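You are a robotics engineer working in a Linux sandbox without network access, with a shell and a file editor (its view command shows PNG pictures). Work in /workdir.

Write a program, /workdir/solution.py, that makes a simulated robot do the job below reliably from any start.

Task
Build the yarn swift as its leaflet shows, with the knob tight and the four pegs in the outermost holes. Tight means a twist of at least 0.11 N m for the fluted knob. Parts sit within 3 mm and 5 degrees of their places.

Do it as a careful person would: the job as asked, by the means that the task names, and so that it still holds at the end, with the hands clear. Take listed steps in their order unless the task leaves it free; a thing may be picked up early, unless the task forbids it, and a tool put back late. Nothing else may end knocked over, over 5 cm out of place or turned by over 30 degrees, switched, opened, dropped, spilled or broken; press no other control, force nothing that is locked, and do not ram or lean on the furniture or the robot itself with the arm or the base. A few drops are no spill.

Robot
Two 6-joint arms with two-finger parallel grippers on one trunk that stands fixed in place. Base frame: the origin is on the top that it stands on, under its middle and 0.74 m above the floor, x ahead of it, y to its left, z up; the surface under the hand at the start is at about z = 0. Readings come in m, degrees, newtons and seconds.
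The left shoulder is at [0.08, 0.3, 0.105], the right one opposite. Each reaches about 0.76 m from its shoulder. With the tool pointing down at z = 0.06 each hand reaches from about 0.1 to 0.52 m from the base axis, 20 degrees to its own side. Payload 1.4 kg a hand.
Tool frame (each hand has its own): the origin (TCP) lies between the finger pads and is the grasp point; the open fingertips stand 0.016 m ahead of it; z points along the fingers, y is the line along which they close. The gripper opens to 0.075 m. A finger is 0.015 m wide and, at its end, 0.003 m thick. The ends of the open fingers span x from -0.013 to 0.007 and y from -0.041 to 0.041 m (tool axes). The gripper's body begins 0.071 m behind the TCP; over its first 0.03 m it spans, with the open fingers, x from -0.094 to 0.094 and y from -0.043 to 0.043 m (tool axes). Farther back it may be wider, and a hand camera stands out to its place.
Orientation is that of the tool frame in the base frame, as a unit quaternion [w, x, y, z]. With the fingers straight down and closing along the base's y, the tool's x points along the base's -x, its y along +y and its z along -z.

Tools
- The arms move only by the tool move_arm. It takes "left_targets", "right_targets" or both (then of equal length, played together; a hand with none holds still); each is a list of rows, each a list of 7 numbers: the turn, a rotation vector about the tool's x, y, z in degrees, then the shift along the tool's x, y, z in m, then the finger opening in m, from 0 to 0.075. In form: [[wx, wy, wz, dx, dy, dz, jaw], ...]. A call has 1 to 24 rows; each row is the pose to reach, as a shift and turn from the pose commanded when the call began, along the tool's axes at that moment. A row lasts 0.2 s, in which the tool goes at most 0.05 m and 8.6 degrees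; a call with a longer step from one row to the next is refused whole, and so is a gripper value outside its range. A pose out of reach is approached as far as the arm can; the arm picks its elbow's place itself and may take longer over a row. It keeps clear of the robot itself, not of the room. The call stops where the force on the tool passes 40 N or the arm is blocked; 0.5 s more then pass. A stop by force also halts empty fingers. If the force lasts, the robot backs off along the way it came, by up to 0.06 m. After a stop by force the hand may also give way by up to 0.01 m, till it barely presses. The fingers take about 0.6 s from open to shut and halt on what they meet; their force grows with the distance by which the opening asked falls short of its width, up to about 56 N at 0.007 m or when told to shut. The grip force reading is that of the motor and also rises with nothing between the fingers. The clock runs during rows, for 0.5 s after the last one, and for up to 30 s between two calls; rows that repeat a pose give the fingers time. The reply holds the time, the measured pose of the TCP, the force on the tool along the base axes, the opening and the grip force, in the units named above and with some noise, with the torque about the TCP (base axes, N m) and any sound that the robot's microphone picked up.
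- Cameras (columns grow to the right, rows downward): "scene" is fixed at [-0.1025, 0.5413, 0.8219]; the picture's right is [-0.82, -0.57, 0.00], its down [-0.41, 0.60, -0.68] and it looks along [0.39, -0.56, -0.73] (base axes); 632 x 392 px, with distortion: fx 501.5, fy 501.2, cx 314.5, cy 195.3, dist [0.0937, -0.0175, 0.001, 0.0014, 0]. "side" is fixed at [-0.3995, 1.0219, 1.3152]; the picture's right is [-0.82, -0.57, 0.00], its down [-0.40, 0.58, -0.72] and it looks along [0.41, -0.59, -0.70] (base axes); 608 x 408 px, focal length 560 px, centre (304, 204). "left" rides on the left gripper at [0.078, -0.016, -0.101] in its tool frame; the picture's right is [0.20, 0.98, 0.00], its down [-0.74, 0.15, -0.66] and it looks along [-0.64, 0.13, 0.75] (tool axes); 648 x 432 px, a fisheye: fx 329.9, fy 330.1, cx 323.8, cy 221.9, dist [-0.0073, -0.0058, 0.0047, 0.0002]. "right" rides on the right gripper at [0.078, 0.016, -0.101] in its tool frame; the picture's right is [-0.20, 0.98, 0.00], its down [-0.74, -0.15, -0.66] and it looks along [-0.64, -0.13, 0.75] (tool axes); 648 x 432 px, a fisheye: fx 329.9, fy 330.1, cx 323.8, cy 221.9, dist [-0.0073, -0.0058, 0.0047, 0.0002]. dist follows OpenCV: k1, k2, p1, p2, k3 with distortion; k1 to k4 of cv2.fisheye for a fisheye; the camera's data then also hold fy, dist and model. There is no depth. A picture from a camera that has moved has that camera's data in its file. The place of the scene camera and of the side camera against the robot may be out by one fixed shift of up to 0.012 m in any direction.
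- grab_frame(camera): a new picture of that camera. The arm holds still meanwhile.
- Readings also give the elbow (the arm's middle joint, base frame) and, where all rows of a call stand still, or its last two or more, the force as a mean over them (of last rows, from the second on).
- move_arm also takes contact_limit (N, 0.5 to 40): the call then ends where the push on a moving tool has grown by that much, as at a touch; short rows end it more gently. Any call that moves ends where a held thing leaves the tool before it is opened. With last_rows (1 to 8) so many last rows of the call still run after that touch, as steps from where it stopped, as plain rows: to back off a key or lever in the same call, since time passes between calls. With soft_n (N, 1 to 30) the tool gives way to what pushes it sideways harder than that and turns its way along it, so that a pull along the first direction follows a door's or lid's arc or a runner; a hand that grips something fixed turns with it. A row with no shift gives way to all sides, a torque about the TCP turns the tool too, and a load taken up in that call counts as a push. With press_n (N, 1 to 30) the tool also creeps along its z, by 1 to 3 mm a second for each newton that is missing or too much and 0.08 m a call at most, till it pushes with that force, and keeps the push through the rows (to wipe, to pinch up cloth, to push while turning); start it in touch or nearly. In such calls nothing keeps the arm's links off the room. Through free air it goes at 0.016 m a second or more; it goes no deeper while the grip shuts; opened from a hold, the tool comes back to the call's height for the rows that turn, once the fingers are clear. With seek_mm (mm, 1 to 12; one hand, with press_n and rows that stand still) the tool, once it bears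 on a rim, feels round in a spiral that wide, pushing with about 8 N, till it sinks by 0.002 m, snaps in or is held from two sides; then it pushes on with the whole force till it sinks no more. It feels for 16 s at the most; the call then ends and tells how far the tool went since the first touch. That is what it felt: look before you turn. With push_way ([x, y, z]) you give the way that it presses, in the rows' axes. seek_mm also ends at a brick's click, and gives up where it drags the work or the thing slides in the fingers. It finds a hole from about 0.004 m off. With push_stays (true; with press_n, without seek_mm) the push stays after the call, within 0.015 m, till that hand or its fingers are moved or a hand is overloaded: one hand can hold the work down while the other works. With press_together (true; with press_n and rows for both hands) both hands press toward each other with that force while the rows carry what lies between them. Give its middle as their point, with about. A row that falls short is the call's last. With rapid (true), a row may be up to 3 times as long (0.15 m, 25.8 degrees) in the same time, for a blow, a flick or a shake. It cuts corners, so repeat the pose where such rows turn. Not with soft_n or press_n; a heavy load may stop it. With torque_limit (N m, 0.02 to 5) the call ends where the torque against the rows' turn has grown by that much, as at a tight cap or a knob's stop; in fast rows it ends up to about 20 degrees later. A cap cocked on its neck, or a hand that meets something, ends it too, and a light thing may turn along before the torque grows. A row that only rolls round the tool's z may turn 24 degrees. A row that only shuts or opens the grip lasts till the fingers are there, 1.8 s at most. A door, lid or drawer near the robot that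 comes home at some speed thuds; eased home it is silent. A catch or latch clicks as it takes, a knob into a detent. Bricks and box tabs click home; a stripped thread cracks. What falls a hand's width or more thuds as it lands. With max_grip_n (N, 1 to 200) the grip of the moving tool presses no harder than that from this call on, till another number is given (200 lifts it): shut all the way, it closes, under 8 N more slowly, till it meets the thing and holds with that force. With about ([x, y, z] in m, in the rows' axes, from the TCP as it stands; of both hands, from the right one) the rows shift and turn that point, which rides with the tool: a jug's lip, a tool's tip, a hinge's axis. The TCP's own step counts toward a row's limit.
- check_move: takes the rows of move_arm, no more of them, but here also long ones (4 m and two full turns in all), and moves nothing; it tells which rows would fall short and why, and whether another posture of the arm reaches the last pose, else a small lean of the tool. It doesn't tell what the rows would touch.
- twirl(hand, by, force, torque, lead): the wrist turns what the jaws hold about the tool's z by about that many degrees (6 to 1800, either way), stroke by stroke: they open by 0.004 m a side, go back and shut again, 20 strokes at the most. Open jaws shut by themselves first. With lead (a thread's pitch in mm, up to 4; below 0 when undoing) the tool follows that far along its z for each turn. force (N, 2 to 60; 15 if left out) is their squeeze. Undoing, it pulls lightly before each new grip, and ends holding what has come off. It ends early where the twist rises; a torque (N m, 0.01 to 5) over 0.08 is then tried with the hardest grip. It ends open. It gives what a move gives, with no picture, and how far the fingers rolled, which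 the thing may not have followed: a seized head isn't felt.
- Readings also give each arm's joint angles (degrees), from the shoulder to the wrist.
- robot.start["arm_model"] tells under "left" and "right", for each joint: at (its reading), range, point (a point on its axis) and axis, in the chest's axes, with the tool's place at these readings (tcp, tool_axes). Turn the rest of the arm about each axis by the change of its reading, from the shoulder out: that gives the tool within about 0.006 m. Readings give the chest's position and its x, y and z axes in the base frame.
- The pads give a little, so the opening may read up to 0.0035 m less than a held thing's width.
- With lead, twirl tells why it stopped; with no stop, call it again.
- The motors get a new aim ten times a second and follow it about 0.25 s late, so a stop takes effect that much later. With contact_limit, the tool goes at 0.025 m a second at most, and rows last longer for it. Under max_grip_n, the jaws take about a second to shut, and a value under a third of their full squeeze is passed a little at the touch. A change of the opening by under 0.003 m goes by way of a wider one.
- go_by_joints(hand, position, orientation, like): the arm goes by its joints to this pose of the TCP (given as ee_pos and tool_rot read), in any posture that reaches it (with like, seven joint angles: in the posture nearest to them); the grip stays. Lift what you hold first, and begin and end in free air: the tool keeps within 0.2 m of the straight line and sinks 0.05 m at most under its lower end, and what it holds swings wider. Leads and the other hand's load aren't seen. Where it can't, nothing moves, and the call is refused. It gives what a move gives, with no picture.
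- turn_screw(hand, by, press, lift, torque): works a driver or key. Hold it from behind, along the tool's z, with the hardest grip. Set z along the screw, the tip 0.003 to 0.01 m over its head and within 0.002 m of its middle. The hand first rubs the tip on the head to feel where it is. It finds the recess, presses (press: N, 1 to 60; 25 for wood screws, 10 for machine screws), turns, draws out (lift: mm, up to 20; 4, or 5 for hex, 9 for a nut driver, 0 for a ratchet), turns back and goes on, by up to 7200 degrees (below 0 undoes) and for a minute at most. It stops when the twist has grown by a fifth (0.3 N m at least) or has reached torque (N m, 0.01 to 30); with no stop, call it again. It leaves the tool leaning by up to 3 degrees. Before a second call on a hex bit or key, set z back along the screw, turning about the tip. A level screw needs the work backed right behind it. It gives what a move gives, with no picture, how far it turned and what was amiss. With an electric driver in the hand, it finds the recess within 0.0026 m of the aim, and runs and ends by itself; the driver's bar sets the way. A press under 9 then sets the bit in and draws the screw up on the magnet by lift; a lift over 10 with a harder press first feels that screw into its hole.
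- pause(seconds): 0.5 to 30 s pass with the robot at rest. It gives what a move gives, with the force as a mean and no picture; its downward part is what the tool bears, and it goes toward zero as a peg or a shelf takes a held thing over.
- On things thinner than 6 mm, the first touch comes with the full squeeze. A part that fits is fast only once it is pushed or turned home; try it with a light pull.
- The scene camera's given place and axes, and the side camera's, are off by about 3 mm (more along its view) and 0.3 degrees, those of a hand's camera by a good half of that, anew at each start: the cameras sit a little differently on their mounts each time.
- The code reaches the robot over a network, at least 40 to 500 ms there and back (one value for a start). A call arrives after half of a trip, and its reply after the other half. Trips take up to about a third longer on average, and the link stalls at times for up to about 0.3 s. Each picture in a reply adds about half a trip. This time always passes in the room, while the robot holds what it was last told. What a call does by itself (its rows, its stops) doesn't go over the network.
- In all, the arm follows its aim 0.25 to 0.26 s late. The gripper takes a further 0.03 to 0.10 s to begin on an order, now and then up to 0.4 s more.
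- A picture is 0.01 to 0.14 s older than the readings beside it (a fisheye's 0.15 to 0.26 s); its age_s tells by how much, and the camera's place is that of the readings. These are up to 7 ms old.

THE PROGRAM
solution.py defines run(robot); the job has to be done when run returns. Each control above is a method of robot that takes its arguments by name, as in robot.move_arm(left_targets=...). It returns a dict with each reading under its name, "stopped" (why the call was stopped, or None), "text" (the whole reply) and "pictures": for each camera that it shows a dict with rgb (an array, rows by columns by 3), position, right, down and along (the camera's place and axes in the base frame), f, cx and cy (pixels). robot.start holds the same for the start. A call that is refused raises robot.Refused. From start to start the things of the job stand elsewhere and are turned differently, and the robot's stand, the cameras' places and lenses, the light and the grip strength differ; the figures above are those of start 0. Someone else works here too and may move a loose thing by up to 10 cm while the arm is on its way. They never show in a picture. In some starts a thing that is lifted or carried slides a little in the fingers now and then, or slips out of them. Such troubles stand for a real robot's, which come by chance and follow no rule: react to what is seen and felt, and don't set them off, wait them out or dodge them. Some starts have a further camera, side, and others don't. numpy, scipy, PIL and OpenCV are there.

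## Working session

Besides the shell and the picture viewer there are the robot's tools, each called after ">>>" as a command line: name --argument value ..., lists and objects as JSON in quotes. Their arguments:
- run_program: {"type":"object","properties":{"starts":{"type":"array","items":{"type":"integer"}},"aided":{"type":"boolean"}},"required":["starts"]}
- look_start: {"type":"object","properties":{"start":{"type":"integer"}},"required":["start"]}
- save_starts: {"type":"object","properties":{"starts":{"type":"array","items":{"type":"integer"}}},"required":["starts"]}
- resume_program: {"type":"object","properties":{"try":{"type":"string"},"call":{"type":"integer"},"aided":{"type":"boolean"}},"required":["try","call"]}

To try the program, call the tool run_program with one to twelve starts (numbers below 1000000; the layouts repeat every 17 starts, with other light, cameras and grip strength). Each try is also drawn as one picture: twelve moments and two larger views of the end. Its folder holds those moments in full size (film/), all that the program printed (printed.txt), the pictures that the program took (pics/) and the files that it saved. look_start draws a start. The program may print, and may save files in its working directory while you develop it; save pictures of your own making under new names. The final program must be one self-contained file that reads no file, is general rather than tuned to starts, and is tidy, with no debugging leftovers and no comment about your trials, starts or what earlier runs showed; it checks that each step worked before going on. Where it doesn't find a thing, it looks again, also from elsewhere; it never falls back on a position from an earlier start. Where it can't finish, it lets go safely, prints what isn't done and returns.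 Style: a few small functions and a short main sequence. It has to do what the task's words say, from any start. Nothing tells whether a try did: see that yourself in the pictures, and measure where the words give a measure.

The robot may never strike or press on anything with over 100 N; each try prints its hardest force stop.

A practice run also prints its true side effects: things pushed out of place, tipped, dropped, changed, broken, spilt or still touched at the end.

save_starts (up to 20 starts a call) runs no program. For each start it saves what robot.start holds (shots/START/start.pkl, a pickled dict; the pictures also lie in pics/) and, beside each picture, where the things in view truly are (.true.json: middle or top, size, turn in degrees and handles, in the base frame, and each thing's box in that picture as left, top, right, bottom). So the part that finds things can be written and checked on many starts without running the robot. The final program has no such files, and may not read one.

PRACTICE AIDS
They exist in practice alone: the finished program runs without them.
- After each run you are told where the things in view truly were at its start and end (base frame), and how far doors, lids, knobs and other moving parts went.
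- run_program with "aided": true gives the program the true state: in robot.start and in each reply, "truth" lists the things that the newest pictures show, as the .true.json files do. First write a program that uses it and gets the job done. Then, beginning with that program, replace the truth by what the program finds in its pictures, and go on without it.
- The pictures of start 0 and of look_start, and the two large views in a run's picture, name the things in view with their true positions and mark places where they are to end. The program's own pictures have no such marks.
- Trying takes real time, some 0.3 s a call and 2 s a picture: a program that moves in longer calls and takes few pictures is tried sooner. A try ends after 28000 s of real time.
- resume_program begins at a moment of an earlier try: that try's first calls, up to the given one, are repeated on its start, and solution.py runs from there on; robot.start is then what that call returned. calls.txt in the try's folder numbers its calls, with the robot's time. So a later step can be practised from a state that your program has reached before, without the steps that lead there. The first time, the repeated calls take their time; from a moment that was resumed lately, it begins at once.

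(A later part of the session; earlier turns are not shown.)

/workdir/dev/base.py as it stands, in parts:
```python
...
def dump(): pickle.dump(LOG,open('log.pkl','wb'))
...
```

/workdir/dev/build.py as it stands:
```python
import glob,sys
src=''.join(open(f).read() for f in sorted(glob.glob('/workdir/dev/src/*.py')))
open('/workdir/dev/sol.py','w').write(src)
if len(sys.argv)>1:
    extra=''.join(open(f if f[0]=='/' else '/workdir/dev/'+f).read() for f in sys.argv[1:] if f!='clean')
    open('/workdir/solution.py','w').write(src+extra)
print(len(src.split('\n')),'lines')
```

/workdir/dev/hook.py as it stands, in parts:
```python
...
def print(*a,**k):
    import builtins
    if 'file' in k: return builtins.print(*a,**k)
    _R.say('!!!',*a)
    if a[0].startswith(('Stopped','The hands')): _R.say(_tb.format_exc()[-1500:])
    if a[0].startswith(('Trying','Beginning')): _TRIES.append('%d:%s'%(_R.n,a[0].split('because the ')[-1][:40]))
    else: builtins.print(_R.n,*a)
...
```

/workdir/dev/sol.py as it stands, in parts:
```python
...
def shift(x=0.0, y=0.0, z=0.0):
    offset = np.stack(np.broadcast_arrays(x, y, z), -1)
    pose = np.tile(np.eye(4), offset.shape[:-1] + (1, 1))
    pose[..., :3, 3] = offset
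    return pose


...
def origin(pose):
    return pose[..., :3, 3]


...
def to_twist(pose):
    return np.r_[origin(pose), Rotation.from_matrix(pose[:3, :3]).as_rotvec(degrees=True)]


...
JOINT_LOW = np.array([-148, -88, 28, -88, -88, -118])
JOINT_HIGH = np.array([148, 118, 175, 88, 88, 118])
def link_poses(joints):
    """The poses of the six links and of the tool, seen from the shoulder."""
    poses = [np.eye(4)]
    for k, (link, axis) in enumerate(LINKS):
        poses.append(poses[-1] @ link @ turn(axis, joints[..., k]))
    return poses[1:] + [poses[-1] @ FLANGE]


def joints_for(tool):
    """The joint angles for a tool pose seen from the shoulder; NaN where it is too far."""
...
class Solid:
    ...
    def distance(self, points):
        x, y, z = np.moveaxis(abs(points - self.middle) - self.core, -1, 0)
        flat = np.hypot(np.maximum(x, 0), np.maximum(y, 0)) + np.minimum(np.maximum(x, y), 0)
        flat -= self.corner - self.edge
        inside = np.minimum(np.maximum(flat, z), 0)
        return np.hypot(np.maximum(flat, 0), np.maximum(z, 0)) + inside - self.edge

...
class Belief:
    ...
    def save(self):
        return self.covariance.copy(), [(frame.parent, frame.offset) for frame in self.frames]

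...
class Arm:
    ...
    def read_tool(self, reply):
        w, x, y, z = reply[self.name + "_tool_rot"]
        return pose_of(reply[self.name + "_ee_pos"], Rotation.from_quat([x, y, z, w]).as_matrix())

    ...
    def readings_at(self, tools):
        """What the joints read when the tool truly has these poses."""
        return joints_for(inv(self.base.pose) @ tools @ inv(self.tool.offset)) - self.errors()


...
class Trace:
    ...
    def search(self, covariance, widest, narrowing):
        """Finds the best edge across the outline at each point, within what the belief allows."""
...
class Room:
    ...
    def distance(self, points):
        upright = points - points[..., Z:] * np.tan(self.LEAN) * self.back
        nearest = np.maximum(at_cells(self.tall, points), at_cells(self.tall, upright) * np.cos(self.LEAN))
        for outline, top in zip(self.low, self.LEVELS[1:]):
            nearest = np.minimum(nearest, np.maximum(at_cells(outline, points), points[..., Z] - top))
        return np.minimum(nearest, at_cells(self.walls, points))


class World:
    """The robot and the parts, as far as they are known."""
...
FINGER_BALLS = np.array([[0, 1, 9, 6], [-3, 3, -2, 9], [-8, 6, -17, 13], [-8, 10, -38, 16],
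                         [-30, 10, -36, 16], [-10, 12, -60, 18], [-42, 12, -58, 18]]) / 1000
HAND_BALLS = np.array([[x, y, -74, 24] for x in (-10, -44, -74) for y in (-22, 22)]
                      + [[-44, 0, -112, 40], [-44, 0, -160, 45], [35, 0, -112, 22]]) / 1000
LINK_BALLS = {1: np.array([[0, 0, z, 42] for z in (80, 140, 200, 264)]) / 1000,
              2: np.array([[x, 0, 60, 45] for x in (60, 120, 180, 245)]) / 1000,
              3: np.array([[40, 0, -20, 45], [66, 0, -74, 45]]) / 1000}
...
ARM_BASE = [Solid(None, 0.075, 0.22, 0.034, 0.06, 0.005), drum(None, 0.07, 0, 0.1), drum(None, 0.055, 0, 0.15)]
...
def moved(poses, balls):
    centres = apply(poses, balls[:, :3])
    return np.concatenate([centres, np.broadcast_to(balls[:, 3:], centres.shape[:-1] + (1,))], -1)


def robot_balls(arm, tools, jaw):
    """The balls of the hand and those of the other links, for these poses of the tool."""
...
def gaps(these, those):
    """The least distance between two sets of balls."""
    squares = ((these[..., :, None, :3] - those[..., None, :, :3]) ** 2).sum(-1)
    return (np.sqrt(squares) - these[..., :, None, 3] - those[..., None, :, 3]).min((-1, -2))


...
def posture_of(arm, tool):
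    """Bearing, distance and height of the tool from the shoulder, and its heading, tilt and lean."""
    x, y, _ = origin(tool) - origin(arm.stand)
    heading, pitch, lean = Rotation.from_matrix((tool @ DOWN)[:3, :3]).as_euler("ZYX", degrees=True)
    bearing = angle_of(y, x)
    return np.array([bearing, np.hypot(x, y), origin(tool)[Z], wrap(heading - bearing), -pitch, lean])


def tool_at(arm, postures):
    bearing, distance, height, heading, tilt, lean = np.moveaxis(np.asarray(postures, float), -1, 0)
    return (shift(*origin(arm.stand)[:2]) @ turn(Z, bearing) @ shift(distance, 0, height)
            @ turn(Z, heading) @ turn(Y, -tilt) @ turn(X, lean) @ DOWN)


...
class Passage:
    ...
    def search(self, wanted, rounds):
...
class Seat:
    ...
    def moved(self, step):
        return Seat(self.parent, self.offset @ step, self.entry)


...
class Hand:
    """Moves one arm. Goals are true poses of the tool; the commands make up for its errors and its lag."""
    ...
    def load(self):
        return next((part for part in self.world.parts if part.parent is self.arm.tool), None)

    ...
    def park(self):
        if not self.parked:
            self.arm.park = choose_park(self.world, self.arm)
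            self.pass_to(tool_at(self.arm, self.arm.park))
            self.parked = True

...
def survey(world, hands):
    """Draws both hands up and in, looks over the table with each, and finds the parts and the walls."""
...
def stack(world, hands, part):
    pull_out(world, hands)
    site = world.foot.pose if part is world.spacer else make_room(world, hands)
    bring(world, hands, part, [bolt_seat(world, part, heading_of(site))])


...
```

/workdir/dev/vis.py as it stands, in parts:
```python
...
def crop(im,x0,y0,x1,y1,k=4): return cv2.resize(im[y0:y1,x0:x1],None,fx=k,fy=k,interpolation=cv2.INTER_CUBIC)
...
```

```bash
cd /workdir/dev; export OMP_NUM_THREADS=1 OPENBLAS_NUM_THREADS=1; cat > t_gap.py <<'E'
from sol import *
import pickle,glob
np.set_printoptions(precision=3,suppress=True,linewidth=200)
def scan(run):
    st,log=pickle.load(open(run+'/log.pkl','rb')); W=World(st); out=[]
    for i,(k,kw,r) in enumerate(log):
        if k!='move_arm': continue
        B=[]
        for a in W.arms:
            T=a.read_tool(r); J=joints_for(inv(a.stand)@T); L=link_poses(J); jaw=r[a.name+'_gripper_width']
            f=FINGER_BALLS+[0,jaw/2,0,0]; hand=np.vstack([f,f*[1,-1,1,1],HAND_BALLS,[*origin(a.mount),0.028]])
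            B.append(np.vstack([moved(T,hand)]+[moved(a.stand@L[k],b) for k,b in LINK_BALLS.items()]))
        D=cdist(B[0][:,:3],B[1][:,:3])-B[0][:,3:]-B[1][:,3]; key=[r[x] for x in r if 'reach' in x]
        out.append((D.min(),i+1,np.unravel_index(D.argmin(),D.shape),key[0][:70] if key else ''))
    return out
o=scan('/workdir/runs/028_start75')
for x in o:
    if x[3]: print('%.3f'%x[0],x[1],int(x[2][0]),int(x[2][1]),x[3])
print([('%.3f'%x[0],x[1]) for x in sorted(o) if not x[3]][:10])
for run in sorted(glob.glob('/workdir/runs/02[0-8]*')):
    try: o=scan(run)
    except Exception as e: continue
    x=min(o); print(run[-11:],'%.3f'%x[0],x[1],int(x[2][0]),int(x[2][1]),{y[3].split(': ')[-1].split(';')[0] for y in o if y[3]})
W=World(pickle.load(open('/workdir/runs/028_start75/log.pkl','rb'))[0]); a=W.arms[1]
for d,z,t in [(0.17,0.2,30),(0.17,0.2,15),(0.17,0.2,0),(0.2,0.2,10),(0.17,0.26,20),(0.2,0.26,20),(0.22,0.2,20),(0.25,0.2,30),(0.2,0.3,30),(0.14,0.2,0),(0.15,0.2,10)]:
    T=tool_at(a,[0,d,z,0,t,0]); h,l=robot_balls(a,T,0.06); b=np.vstack([h,l])
    print(d,z,t,a.readings_at(T),'back %.3f front %.3f own %.3f'%((b[:,0]-b[:,3]).min()-0.06,(b[:,0]+b[:,3]).max()-0.06,gaps(h[-1:],l[:3])))
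E
python t_gap.py
```

```text
0.010 314 33 28 row 2 (row 2: the arm would meet the other arm; short by 0.009 m and 0
0.017 315 33 28 row 2 (row 2: the arm would meet the other arm; short by 0.006 m and 0
0.017 316 33 28 row 1 (row 1: the arm would meet the other arm; short by 0.001 m and 4
0.013 317 33 28 row 1 (row 1: the arm would meet the other arm; short by 0.005 m and 0
0.010 366 33 28 row 2 (row 2: the arm would meet the other arm; short by 0.009 m and 0
0.015 367 33 28 row 2 (row 2: the arm would meet the other arm; short by 0.006 m and 0
0.010 370 33 28 row 2 (row 2: the arm would meet the other arm; short by 0.01 m and 0.
0.010 371 33 28 row 1 (row 1: the arm would meet the other arm; short by 0.01 m and 0.
0.008 374 33 28 row 2 (row 2: the arm would meet the other arm; short by 0.005 m and 0
0.015 375 33 28 row 2 (row 2: the arm would meet the other arm; short by 0.004 m and 0
0.009 409 33 28 row 8 (row 8: the arm would meet the other arm; short by 0.006 m and 2
0.009 423 33 28 row 4 (row 4: the arm would meet the other arm; short by 0.003 m and 0
0.010 424 33 28 row 2 (row 2: the arm would meet the other arm; short by 0.013 m and 0
0.008 427 33 28 row 1 (row 1: the arm would meet the other arm; short by 0.008 m and 0
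0.009 428 33 28 row 1 (row 1: the arm would meet the other arm; short by 0.006 m and 0
0.010 498 33 28 row 1 (row 1: the arm would meet the other arm; short by 0.009 m and 0
0.011 523 18 26 row 1 (row 1: the arm would meet the other arm; short by 0.005 m and 0
[('0.008', 522), ('0.008', 416), ('0.008', 413), ('0.008', 519), ('0.008', 422), ('0.008', 521), ('0.009', 415), ('0.009', 418), ('0.009', 414), ('0.009', 357)]
020_start34 0.140 127 13 24 set()
020_start35 0.249 22 23 33 set()
020_start36 0.213 151 23 26 set()
020_start37 0.044 190 23 33 set()
020_start38 0.073 261 33 6 set()
020_start39 0.250 9 33 23 {"the arm would meet the robot's body"}
020_start40 0.123 455 33 29 set()
020_start43 0.090 109 33 17 set()
020_start48 0.076 78 24 23 set()
020_start49 0.057 179 24 19 set()
023_start51 0.141 91 13 24 set()
023_start52 0.251 22 23 33 set()
023_start53 0.116 388 30 33 set()
023_start54 0.044 324 23 33 set()
023_start56 0.162 406 27 33 set()
023_start60 0.091 121 33 17 set()
026_start50 0.147 150 13 25 set()
026_start52 0.114 955 33 28 set()
026_start54 0.126 402 23 19 set()
026_start56 0.251 9 33 23 set()
027_start52 0.246 202 24 23 set()
027_start55 0.145 112 33 17 set()
027_start56 0.063 431 19 27 set()
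027_start57 0.123 116 23 24 set()
027_start59 0.015 179 18 25 set()
027_start61 0.147 146 26 33 set()
027_start63 0.078 476 33 27 set()
027_start64 0.191 97 24 23 set()
028_start68 0.087 412 28 33 set()
028_start70 0.115 393 30 33 set()
028_start75 0.008 522 18 26 {'the arm would meet the other arm'}
028_start77 0.094 123 33 17 set()
028_start78 0.138 385 33 29 set()
028_start79 0.250 9 33 23 set()
028_start82 0.122 352 33 28 set()
028_start83 0.087 108 25 19 set()
0.17 0.2 30 [ -0.    -36.613 113.731  72.882   0.     -0.   ] back -0.179 front 0.227 own 0.043
0.17 0.2 15 [ -0.    -23.004 104.543  83.462   0.     -0.   ] back -0.125 front 0.278 own 0.043
0.17 0.2 0 [ -0.    -10.193  96.569  93.624   0.     -0.   ] back -0.069 front 0.325 own 0.038
0.2 0.2 10 [ -0.    -12.493  97.417  85.076   0.     -0.   ] back -0.079 front 0.324 own 0.055
0.17 0.26 20 [ -0.    -20.911  88.422  92.489   0.     -0.   ] back -0.116 front 0.262 own 0.050
0.2 0.26 20 [ -0.    -15.341  85.069  90.272   0.     -0.   ] back -0.092 front 0.292 own 0.060
0.22 0.2 20 [ -0.    -17.35  101.713  75.637   0.     -0.   ] back -0.101 front 0.312 own 0.068
0.25 0.2 30 [ -0.    -20.397 106.247  64.15    0.     -0.   ] back -0.114 front 0.307 own 0.086
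0.2 0.3 30 [ -0.    -18.536  78.457  90.08    0.     -0.   ] back -0.106 front 0.257 own 0.067
0.14 0.2 0 [ -0.    -16.404 101.207  95.197   0.     -0.   ] back -0.097 front 0.295 own 0.030
0.15 0.2 10 [ -0.    -22.681 104.168  88.513   0.     -0.   ] back -0.124 front 0.274 own 0.034
```

```bash
cd /workdir/dev; cat exp_body.py; ls ../runs/021_start37 ../runs/022_start37 ../runs/025_start5; head -c 1500 ../runs/025_start5/printed.txt; grep -E 'FIND knob|knob err' ../runs/023_start60/trace.txt | tail -3 | cut -c1-200; grep -hE "FIND .* True [1-3] " ../runs/02*/trace.txt | cut -c1-120 | head -30; grep -h "not where it was\|had to be looked" ../runs/02[3-8]*/trace.txt | cut -c1-100 | head -30
```

```text
def run(robot):
    import re
    W=World(robot.start); L,Rr=W.arms; out=open('body.txt','w')
    def ask(arm,tools,jaw=0.0):
        rows=[[*np.roll(to_twist(inv(arm.latest)@t),3).tolist(),jaw] for t in tools]
        try: r=robot.check_move(**{arm.name+'_targets':rows}); return r['text']
        except robot.Refused as e: return 'REFUSED '+str(e)
    zs=np.linspace(0.126,0.016,23)
    for x in (0.03,0.06,0.085,0.1,0.115,0.13,0.15):
        for y in (0.16,0.19,0.21,0.24):
            p=posture_of(Rr,shift(x,y,0)); tools=[tool_at(Rr,[40,0.4,0.2,0,30,0])]+[tool_at(Rr,[p[0],p[1],z,0,30,0]) for z in zs]
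            out.write('R %.3f %.3f %s\n'%(x,y,ask(Rr,tools).replace('\n',' | ')))
    for b in (-90,-70,-45,-17):
        for d in (0.073,0.09,0.11):
            for tilt in (0,-20,-35):
                tools=[tool_at(L,[b,0.2,0.15,0,0,0])]+[tool_at(L,[b,d,z,0,tilt,0]) for z in zs]
                out.write('L %d %.3f %d %s\n'%(b,d,tilt,ask(L,tools,0.05).replace('\n',' | ')))
    out.close()
../runs/021_start37:
calls.txt
film
film.png
pics
printed.txt
solution.py
steps.pkl

../runs/022_start37:
calls.txt
film
film.png
pics
printed.txt
probe.pkl
solution.py
steps.pkl

../runs/025_start5:
body.txt
calls.txt
film
film.png
pics
printed.txt
solution.py
 29    43   FIND knob True 12 [0.95] [223.5 265.5 -0.0]
177   264   LOOK pick foo21/40 low98/60 upp90/54 blo74/27 spa28/25 was68/25 kno0/40 peg100/27 peg100/31 peg100/34 knob err [93.3 -12.7 -0.6] tilt 0.1/0
177   264   FIND knob True 1 [0.89] [130.4 276.9 -0.0]
135   337   FIND upper arm True 2 [0.84 0.53 0.47 0.26 0.35 0.54 0.53 0.84] [356.6 -551.9 -0.0]
195   505   FIND foot True 1 [0.69] [233.6 -39.6 0.1]
257   430   FIND upper arm True 1 [0.66 0.37 0.26 0.42] [431.6 -83.1 -0.2]
227   628   FIND lower arm True 1 [0.26 0.84 0.31 0.28 0.11 0.43 0.31 0.16] [282.4 333.2 -0.1]
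 67   142   FIND lower arm True 1 [0.57 0.64] [280.0 133.6 0.0]
199   589   FIND lower arm True 1 [0.73 0.30 0.42 0.31 0.10 0.30 0.08 0.60] [419.8 226.4 -0.0]
434   998   FIND foot True 3 [0.18 0.00 0.55] [276.7 -151.1 -0.0]
141   254   FIND foot True 2 [0.75 0.00 0.20] [380.9 -343.5 -0.0]
335   735   FIND foot True 1 [0.89] [375.5 -26.2 -0.2]
234   498   FIND foot True 3 [0.16 0.00 0.56 0.54] [249.9 -41.4 0.0]
264   550   FIND upper arm True 1 [0.64 0.43 0.51 0.42 0.43 0.41 0.39 0.18 0.46 0.93] [347.8 -381.7 0.1]
279   574   FIND upper arm True 1 [0.92] [343.9 -381.9 0.0]
291   592   FIND upper arm True 1 [0.65 0.44 0.51 0.39 0.44 0.36 0.13 0.46 0.94] [361.4 -376.8 0.0]
177   264   FIND knob True 1 [0.89] [130.4 276.9 -0.0]
 39    92   FIND foot True 1 [0.71 0.15 0.03 0.03] [264.3 45.4 0.0]
105   228   FIND lower arm True 1 [0.60 0.34 0.39 0.19 0.07 0.32 0.19 0.17 0.83 0.61 0.58 0.43 0.38 0.83 0.84 0.30 0.34]
161   282   FIND washer True 1 [0.91] [237.9 -205.8 0.0]
 31    65   FIND spacer True 1 [0.76 0.76 0.08] [339.3 -242.4 -0.0]
 35    71   FIND spacer True 1 [0.76 0.76 0.50 0.42 0.76 0.76] [344.9 -256.5 -0.0]
 33    87   FIND spacer True 2 [0.68 0.26 0.11 0.16 0.17 0.41 0.26 0.21 0.05] [146.2 -268.3 0.0]
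137   269 !!! Trying again, because the foot had to be looked for.
161   331 !!! Trying again, because the foot had to be looked for.
194   412 !!! Trying again, because the foot had to be looked for.
218   471 !!! Trying again, because the foot had to be looked for.
258   542 !!! Trying again, because the foot had to be looked for.
284   634 !!! Trying again, because the foot had to be looked for.
319   756 !!! Trying again, because the foot had to be looked for.
342   817 !!! Trying again, because the foot had to be looked for.
388   902 !!! Trying again, because the foot had to be looked for.
410   947 !!! Trying again, because the foot had to be looked for.
434   998 !!! Trying again, because the foot had to be looked for.
707  1544 !!! retries 22 137:foot had to be looked for. 161:foot had to be looked for. 194:foot had 
141   254 !!! Trying again, because the foot had to be looked for.
158   301 !!! retries 1 141:foot had to be looked for. calls 158 sim 301 real 574
214   468 !!! Trying again, because the foot had to be looked for.
236   531 !!! Trying again, because the foot had to be looked for.
335   735 !!! Trying again, because the foot is not where it was.
620  1383 !!! retries 6 163:upper arm does not go down. 192:upper arm does not go down. 214:foot had
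184   373 !!! Trying again, because the lower arm is not where it was.
208   432 !!! Trying again, because the foot had to be looked for.
234   498 !!! Trying again, because the foot had to be looked for.
349   770 !!! Trying again, because the lower arm is not where it was.
388   881 !!! Trying again, because the foot had to be looked for.
409   937 !!! Trying again, because the foot had to be looked for.
423   962 !!! retries 12 98:left arm was stopped (stopped in row 2 ( 181:foot is not to be found. 18
177   264 !!! Trying again, because the knob is not where it was.
180   271 !!! retries 1 177:knob is not where it was. calls 180 sim 271 real 498
 39    92 !!! Trying again, because the foot is not where it was.
466  1026 !!! retries 1 39:foot is not where it was. calls 466 sim 1026 real 1431
161   282 !!! Trying again, because the washer is not where it was.
```

```bash
cd /workdir/dev; python - <<'E'
import re,numpy as np
zs=np.linspace(0.126,0.016,23)
for l in open('../runs/025_start5/body.txt'):
    head=' '.join(l.split()[:4 if l[0]=='L' else 3]); rows=re.findall(r'row (\d+): ([^;|]*)',l)
    print(head,'->',('first z %.3f: %s'%(zs[int(rows[0][0])-2],rows[0][1][:45]) if rows else l[len(head):][:50].strip()))
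E
sed -n 30p ../runs/025_start5/body.txt | cut -c1-900; ls /workdir/start0/pics
```

```text
R 0.030 0.160 -> first z 0.056: the arm would meet the robot's body
R 0.030 0.190 -> first z 0.071: the arm would meet the robot's body
R 0.030 0.210 -> first z 0.126: the arm would meet the other arm
R 0.030 0.240 -> first z 0.126: the arm would meet the other arm
R 0.060 0.160 -> every row is in reach
R 0.060 0.190 -> first z 0.051: the arm would meet the robot's body
R 0.060 0.210 -> first z 0.071: the arm would meet the robot's body
R 0.060 0.240 -> first z 0.126: the arm would meet the other arm
R 0.085 0.160 -> every row is in reach
R 0.085 0.190 -> first z 0.071: the arm would meet the robot's body
R 0.085 0.210 -> first z 0.126: the arm would meet the other arm
R 0.085 0.240 -> first z 0.126: the arm would meet the other arm
R 0.100 0.160 -> first z 0.021: the arm would meet the robot's body
R 0.100 0.190 -> first z 0.071: the arm would meet the robot's body
R 0.100 0.210 -> first z 0.126: the arm would meet the other arm
R 0.100 0.240 -> first z 0.126: the arm would meet the other arm
R 0.115 0.160 -> first z 0.021: the arm would meet the robot's body
R 0.115 0.190 -> first z 0.071: the arm would meet the robot's body
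R 0.115 0.210 -> first z 0.116: the arm would meet the other arm
R 0.115 0.240 -> first z 0.126: the arm would meet the other arm
R 0.130 0.160 -> every row is in reach
R 0.130 0.190 -> first z 0.071: the arm would meet the robot's body
R 0.130 0.210 -> first z 0.081: the arm would meet the other arm
R 0.130 0.240 -> first z 0.126: the arm would meet the other arm
R 0.150 0.160 -> every row is in reach
R 0.150 0.190 -> every row is in reach
R 0.150 0.210 -> first z 0.056: the arm would meet the other arm
R 0.150 0.240 -> first z 0.096: the arm would meet the other arm
L -90 0.073 0 -> first z 0.121: the arm would meet the robot's body
L -90 0.073 -20 -> first z 0.126: joint 4 at its end (1 is at the shoulder)
L -90 0.073 -35 -> first z 0.126: joint 4 at its end (1 is at the shoulder)
L -90 0.090 0 -> first z 0.106: the arm would meet the robot's body
L -90 0.090 -20 -> first z 0.126: joint 4 at its end (1 is at the shoulder)
L -90 0.090 -35 -> first z 0.126: joint 4 at its end (1 is at the shoulder)
L -90 0.110 0 -> first z 0.091: the arm would meet the robot's body
L -90 0.110 -20 -> first z 0.126: joint 4 at its end (1 is at the shoulder)
L -90 0.110 -35 -> first z 0.126: joint 4 at its end (1 is at the shoulder)
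L -70 0.073 0 -> first z 0.121: the arm would meet the robot's body
L -70 0.073 -20 -> first z 0.126: joint 4 at its end (1 is at the shoulder)
L -70 0.073 -35 -> first z 0.126: joint 4 at its end (1 is at the shoulder)
L -70 0.090 0 -> first z 0.111: the arm would meet the robot's body
L -70 0.090 -20 -> first z 0.126: joint 4 at its end (1 is at the shoulder)
L -70 0.090 -35 -> first z 0.126: joint 4 at its end (1 is at the shoulder)
L -70 0.110 0 -> first z 0.086: the arm would meet the robot's body
L -70 0.110 -20 -> first z 0.126: joint 4 at its end (1 is at the shoulder)
L -70 0.110 -35 -> first z 0.126: joint 4 at its end (1 is at the shoulder)
L -45 0.073 0 -> first z 0.126: the arm would meet the robot's body
L -45 0.073 -20 -> first z 0.126: joint 4 at its end (1 is at the shoulder)
L -45 0.073 -35 -> first z 0.126: joint 4 at its end (1 is at the shoulder)
L -45 0.090 0 -> first z 0.111: the arm would meet the robot's body
L -45 0.090 -20 -> first z 0.126: joint 4 at its end (1 is at the shoulder)
L -45 0.090 -35 -> first z 0.126: joint 4 at its end (1 is at the shoulder)
L -45 0.110 0 -> first z 0.091: the arm would meet the robot's body
L -45 0.110 -20 -> first z 0.126: joint 4 at its end (1 is at the shoulder)
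L -45 0.110 -35 -> first z 0.126: joint 4 at its end (1 is at the shoulder)
L -17 0.073 0 -> first z 0.121: the arm would meet the robot's body
L -17 0.073 -20 -> first z 0.126: joint 4 at its end (1 is at the shoulder)
L -17 0.073 -35 -> first z 0.126: joint 4 at its end (1 is at the shoulder)
L -17 0.090 0 -> first z 0.111: the arm would meet the robot's body
L -17 0.090 -20 -> first z 0.126: joint 4 at its end (1 is at the shoulder)
L -17 0.090 -35 -> first z 0.126: joint 4 at its end (1 is at the shoulder)
L -17 0.110 0 -> first z 0.091: the arm would meet the robot's body
L -17 0.110 -20 -> first z 0.126: joint 4 at its end (1 is at the shoulder)
L -17 0.110 -35 -> first z 0.126: joint 4 at its end (1 is at the shoulder)
L -90 0.073 -20 left hand would fall short: row 2, 3, 4, 5, 7, 8, 9, 10, 11, 12, 13, 14, 15, 16, 17, 18, 19, 20, 21, 22, 23, 24 (row 2: joint 4 at its end (1 is at the shoulder); short by 0.051 m and 8.0 degrees; no clear posture reaches the last pose from here)
000_left.json
000_left.png
000_right.json
000_right.png
000_scene.json
000_scene.png
000_side.json
000_side.png
```

```bash
cd /workdir/dev; cat > exp_base.py <<'E'

def run(robot):
    import pickle,time
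    W=World(robot.start); L,Rr=W.arms; hands={arm: Hand(robot, W, arm) for arm in W.arms}
    left,right=hands.values(); left.partner,right.partner=right,left
    survey(W,hands); right.park(); left.park(); out=[]; rng=np.random.default_rng(0); t0=time.time()
    def ask(h,tools,jaw):
        arm=h.arm; here=arm.stand@link_poses(h.command)[-1]
        rows=[[*np.roll(to_twist(inv(here)@t),3).tolist(),jaw] for t in tools]
        try: return robot.check_move(**{arm.name+'_targets':rows})['text']
        except robot.Refused as e: return 'REFUSED '+str(e)
    def ok(arm,T):
        J=joints_for(inv(arm.stand)@T); return bool(((J>JOINT_LOW)&(J<JOINT_HIGH)).all())
    def low(T,jaw):
        b=moved(T,np.vstack([FINGER_BALLS+[0,jaw/2,0,0],(FINGER_BALLS+[0,jaw/2,0,0])*[1,-1,1,1],HAND_BALLS])); return (b[:,2]-b[:,3]).min()
    n=0
    while n<1500 and time.time()-t0<600:
        p=np.array([rng.uniform(-90,30),rng.uniform(0.06,0.14),rng.uniform(0.015,0.06),rng.uniform(-118,118),rng.uniform(-45,45),rng.uniform(-30,30)]); jaw=rng.choice([0.0,0.05,0.07])
        T=tool_at(L,p); far=tool_at(L,p+[0,0.1,0.03,0,0,0])
        if ok(L,T) and ok(L,far) and low(T,jaw)>-0.01 and (T[:2,2]@(origin(T)-origin(L.stand))[:2])<0.01:
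            n+=1; out.append(('left',T,jaw,ask(left,[tool_at(L,[p[0],0.3,0.15,0,0,0]),far,T],jaw)))
    n=0
    while n<600 and time.time()-t0<900:
        b,r=np.radians(rng.uniform(-90,30)),rng.uniform(0.06,0.14); q=posture_of(Rr,shift(0.06+r*np.cos(b),0.3+r*np.sin(b),0))
        p=np.array([q[0],q[1],rng.uniform(0.015,0.06),rng.uniform(-118,118),rng.uniform(-55,55),rng.uniform(-30,30)]); jaw=rng.choice([0.0,0.05,0.07])
        T=tool_at(Rr,p); far=tool_at(Rr,p+[-12,-0.08,0.03,0,0,0])
        if ok(Rr,T) and ok(Rr,far) and low(T,jaw)>-0.01:
            n+=1; out.append(('right',T,jaw,ask(right,[tool_at(Rr,[0,0.3,0.15,0,0,0]),tool_at(Rr,[55,0.35,0.15,0,0,0]),far,T],jaw)))
    pickle.dump((out,left.command,right.command,L.mount,Rr.mount),open('base.pkl','wb')); print(len(out),time.time()-t0)
E
python build.py exp_base.py
```

```text
1966 lines
```

>>> run_program --starts '[5]' --aided true

```text
start 5: the program ran to its end; ended at 357 s after 2130 calls; force stops 0; side effects: none; picture: runs/029_start5/film.png
truly, at the start (base frame, m): swift foot middle [0.261, -0.03, 0.045], turned -18.0 degrees; thick spacer middle [0.415, -0.093, 0.011], turned 52.0 degrees; nylon washer middle [0.483, -0.123, 0.004], turned 105.0 degrees; lower swift arm middle [0.139, 0.237, 0.01], turned 45.0 degrees; upper swift arm middle [0.488, -0.244, 0.01], turned 51.0 degrees; swift peg middle [0.138, 0.065, 0.072], turned -36.0 degrees; swift peg middle [0.165, 0.101, 0.072], turned -36.0 degrees; swift peg middle [0.192, 0.137, 0.072], turned -36.0 degrees; swift peg middle [0.218, 0.173, 0.072], turned -36.0 degrees; fluted knob middle [0.365, -0.225, 0.013], turned 35.0 degrees; leaflet middle [0.492, 0.157, 0.133], turned -38.0 degrees; peg block middle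 [0.178, 0.119, 0.012], turned -36.0 degrees; tulip bloom middle [0.0, 0.354, 0.02], turned -45.0 degrees; tulip bloom middle [-0.018, 0.442, 0.02], turned -45.0 degrees; tulip bloom middle [-0.071, 0.283, 0.02], turned -45.0 degrees; tulip bloom middle [-0.088, 0.371, 0.02], turned -45.0 degrees
truly, at the end (base frame, m): swift foot middle [0.261, -0.03, 0.045], turned -18.0 degrees; thick spacer middle [0.415, -0.093, 0.011], turned 52.0 degrees; nylon washer middle [0.483, -0.123, 0.004], turned 105.0 degrees; lower swift arm middle [0.139, 0.237, 0.01], turned 45.0 degrees; upper swift arm middle [0.488, -0.244, 0.01], turned 51.0 degrees; swift peg middle [0.138, 0.065, 0.072], turned -36.0 degrees; swift peg middle [0.165, 0.101, 0.072], turned -36.0 degrees; swift peg middle [0.192, 0.137, 0.072], turned -36.0 degrees; swift peg middle [0.218, 0.173, 0.072], turned -36.0 degrees; fluted knob middle [0.365, -0.225, 0.013], turned 35.0 degrees; tulip bloom middle [-0.018, 0.442, 0.02], turned -45.0 degrees; tulip bloom middle [0.0, 0.354, 0.02], turned -45.0 degrees; tulip bloom middle [-0.088, 0.371, 0.02], turned -45.0 degrees; tulip bloom middle [-0.071, 0.283, 0.02], turned -45.0 degrees; leaflet middle [-0.05, 0.727, 0.133], turned -45.0 degrees; peg block middle [0.178, 0.119, 0.012], turned -36.0 degrees
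2100 789.545384645462
```

```bash
cd /workdir/dev; export OMP_NUM_THREADS=1 OPENBLAS_NUM_THREADS=1; cat > t_base.py <<'E'
from sol import *
import pickle,re,collections
np.set_printoptions(precision=3,suppress=True,linewidth=200)
out,lc,rc,lm,rm=pickle.load(open('/workdir/runs/029_start5/base.pkl','rb'))
D=[]; C=collections.Counter()
for name,T,jaw,text in out:
    last=3 if name=='left' else 4
    if 'every row' in text: res='ok'
    else:
        m=re.search(r'\(row (\d+): ([^;]*); short by ([\d.]+) m and ([\d.]+)',text)
        res=('early ' if int(m.group(1))<last else '')+m.group(2) if m else text[:60]
    C[name,res]+=1; D.append((name,T,jaw,res))
if __name__=='__main__':
  for k,v in C.items(): print(k,v)
  stand={'left':shift(0.06,0.3,0.105),'right':shift(0.06,-0.3,0.105)}
  for name in ('left','right'):
    rows=[]
    for n,T,jaw,res in D:
        if n!=name or res.startswith('early') or 'joint' in res: continue
        f=FINGER_BALLS+[0,jaw/2,0,0]; hand=moved(T,np.vstack([f,f*[1,-1,1,1],HAND_BALLS,[*origin(lm if n=='left' else rm),0.028]]))
        c=hand[:,:3]-[0.06,0.3,0]; g=np.min([s.distance(c)-hand[:,3] for s in ARM_BASE])
        own=gaps(hand[-1:],moved(stand[n]@link_poses(joints_for(inv(stand[n])@T))[1],LINK_BALLS[1])[:3])
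        rows.append((min(g,own),res=='ok',np.hypot(*(origin(T)[:2]-[0.06,0.3]))))
    rows=np.array(rows)
    for lo in np.arange(-0.07,0.03,0.01):
        s=(rows[:,0]>=lo)&(rows[:,0]<lo+0.01); print(name,'gap %.2f'%lo,s.sum(),rows[s,1].sum())
    for lo in np.arange(0.06,0.14,0.01):
        s=(rows[:,2]>=lo)&(rows[:,2]<lo+0.01); print(name,'r %.2f'%lo,s.sum(),rows[s,1].sum())
E
python t_base.py
```

```text
('left', 'ok') 602
('left', 'early joint 4 at its end (1 is at the shoulder)') 369
('left', "the arm would meet the robot's body") 461
('left', 'early joint 6 at its end (1 is at the shoulder)') 56
('left', 'early joint 4, 6 at its end (1 is at the shoulder)') 11
('left', "early the arm would meet the robot's body") 1
('right', 'early joint 4 at its end (1 is at the shoulder)') 600
left gap -0.07 4 0.0
left gap -0.06 18 0.0
left gap -0.05 88 2.0
left gap -0.04 124 8.0
left gap -0.03 161 31.0
left gap -0.02 167 80.0
left gap -0.01 149 129.0
left gap 0.00 117 117.0
left gap 0.01 125 125.0
left gap 0.02 62 62.0
left r 0.06 165 14.0
left r 0.07 127 27.0
left r 0.08 134 51.0
left r 0.09 119 65.0
left r 0.10 139 105.0
left r 0.11 124 102.0
left r 0.12 133 121.0
left r 0.13 122 117.0
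left r 0.14 0 0.0Traceback (most recent call last):
  File "/workdir/dev/t_base.py", line 26, in <module>
    s=(rows[:,0]>=lo)&(rows[:,0]<lo+0.01); print(name,'gap %.2f'%lo,s.sum(),rows[s,1].sum())
       ~~~~^^^^^
IndexError: too many indices for array: array is 1-dimensional, but 2 were indexed
```

```bash
cd /workdir/dev; export OMP_NUM_THREADS=1 OPENBLAS_NUM_THREADS=1; cat > t_base2.py <<'E'
from t_base import *
from scipy.optimize import minimize, differential_evolution
stand=shift(0.06,0.3,0.105); S=[(T,jaw,res=='ok') for n,T,jaw,res in D if n=='left' and not res.startswith('early')]
y=np.array([s[2] for s in S]); H=[]; LK=[]; YAW=[]
for T,jaw,ok in S:
    f=FINGER_BALLS+[0,jaw/2,0,0]; H.append(moved(T,np.vstack([f,f*[1,-1,1,1],HAND_BALLS,[*origin(lm),0.028]])))
    J=joints_for(inv(stand)@T); LK.append(moved(stand@link_poses(J)[1],LINK_BALLS[1])[:3]); YAW.append(J[0])
H=np.array(H); LK=np.array(LK); C=H[...,:3]-[0.06,0.3,0]
G=np.stack([s.distance(C)-H[...,3] for s in ARM_BASE],-1)
print('worst violation among ok samples by ball (rows) and solid'); print((1000*G[y].min(0)).round().T)
print('own',gaps(H[y][:,-1:],LK[y]).min())
def box(C,hx,hy,z0,z1):
    d=np.stack([abs(C[...,0])-hx,abs(C[...,1])-hy,abs(C[...,2]-(z0+z1)/2)-(z1-z0)/2],-1); return norm(np.maximum(d,0),axis=-1)+np.minimum(d.max(-1),0)
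def cyl(C,r,z0,z1):
    d=np.stack([norm(C[...,:2],axis=-1)-r,abs(C[...,2]-(z0+z1)/2)-(z1-z0)/2],-1); return norm(np.maximum(d,0),axis=-1)+np.minimum(d.max(-1),0)
def gap(p):
    p=p/1000; g=np.minimum(np.minimum(box(C,p[0],p[1],p[2],p[3]),cyl(C,p[4],p[2],p[5])),cyl(C,p[6],p[2],p[7]))-H[...,3]
    g[:,-1]+=p[8]; g[:,-2]+=p[9]; g[:,14:20]+=p[10]; return g.min(1)
def loss(p):
    g=gap(p)/0.003; return np.logaddexp(0,np.where(y,-g,g)).sum()
b=[(20,60),(60,130),(0,45),(45,80),(20,80),(60,130),(10,60),(100,180),(-10,25),(-10,25),(-10,15)]
r=differential_evolution(loss,b,maxiter=60,popsize=10,seed=0); print(r.x.round(),r.fun,((gap(r.x)>0)!=y).sum(),len(y))
g=gap(r.x); print('ok min',np.sort(g[y])[:8],'bad max',np.sort(g[~y])[-12:])
E
python t_base2.py
```

```text
worst violation among ok samples by ball (rows) and solid
[[-12. -10.  -9. -15. -16. -11. -21. -14. -21. -18. -16. -20.  -0.  -4.  -8.   2.   8. -10.   9.  -9.  11.  43.  25.  -9.]
 [-40. -39. -38. -32. -33. -21. -20. -36. -34. -36. -33. -34. -16. -21.  -8. -11.  -1.  -5.  13.  -1.  17.  47.   4. -13.]
 [-25. -26. -23. -17. -18. -14. -15. -21. -19. -21. -19. -19. -14. -20.   3.   4.  -8.   2.  -7.   4.  10.  29.  -7. -22.]]
own -0.01623813241213432
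[ 28.  93.  45.  45.  26.  77.  45. 156.  -0.   1. -10.] 243.2251873446426 100 1063
ok min [-0.02  -0.014 -0.013 -0.012 -0.012 -0.012 -0.012 -0.011] bad max [0.006 0.007 0.007 0.007 0.008 0.01  0.011 0.012 0.012 0.014 0.014 0.015]
```

```bash
cd /workdir/runs/028_start79; ls film pics | head -40; python -c "
from PIL import Image
import glob
a=Image.open('pics/000_scene.png').convert('RGB'); print(a.size)
f=sorted(glob.glob('film/*'))[-1]; b=Image.open(f).convert('RGB'); print(f,b.size)
c=Image.open(sorted(glob.glob('pics/*right*png'))[-1]).convert('RGB')
o=Image.new('RGB',(1500,900)); o.paste(a.crop((380,120,580,320)).resize((750,750),Image.BICUBIC),(0,0)); o.paste(c.resize((750,500)),(750,0)); o.save('/tmp/s.png')"
```

```text
film:
00_0s.png
01_5s.png
02_12s.png
03_21s.png
04_27s.png
05_34s.png
06_43s.png
07_49s.png
08_77s.png
09_87s.png
10_117s.png
11_117s.png

pics:
000_left.json
000_left.png
000_right.json
000_right.png
000_scene.json
000_scene.png
000_side.json
000_side.png
005_left.json
005_left.png
007_left.json
007_left.png
010_left.json
010_left.png
012_left.json
012_left.png
015_left.json
015_left.png
017_left.json
017_left.png
021_right.json
021_right.png
023_right.json
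023_right.png
026_right.json
(632, 392)
film/11_117s.png (640, 400)
```

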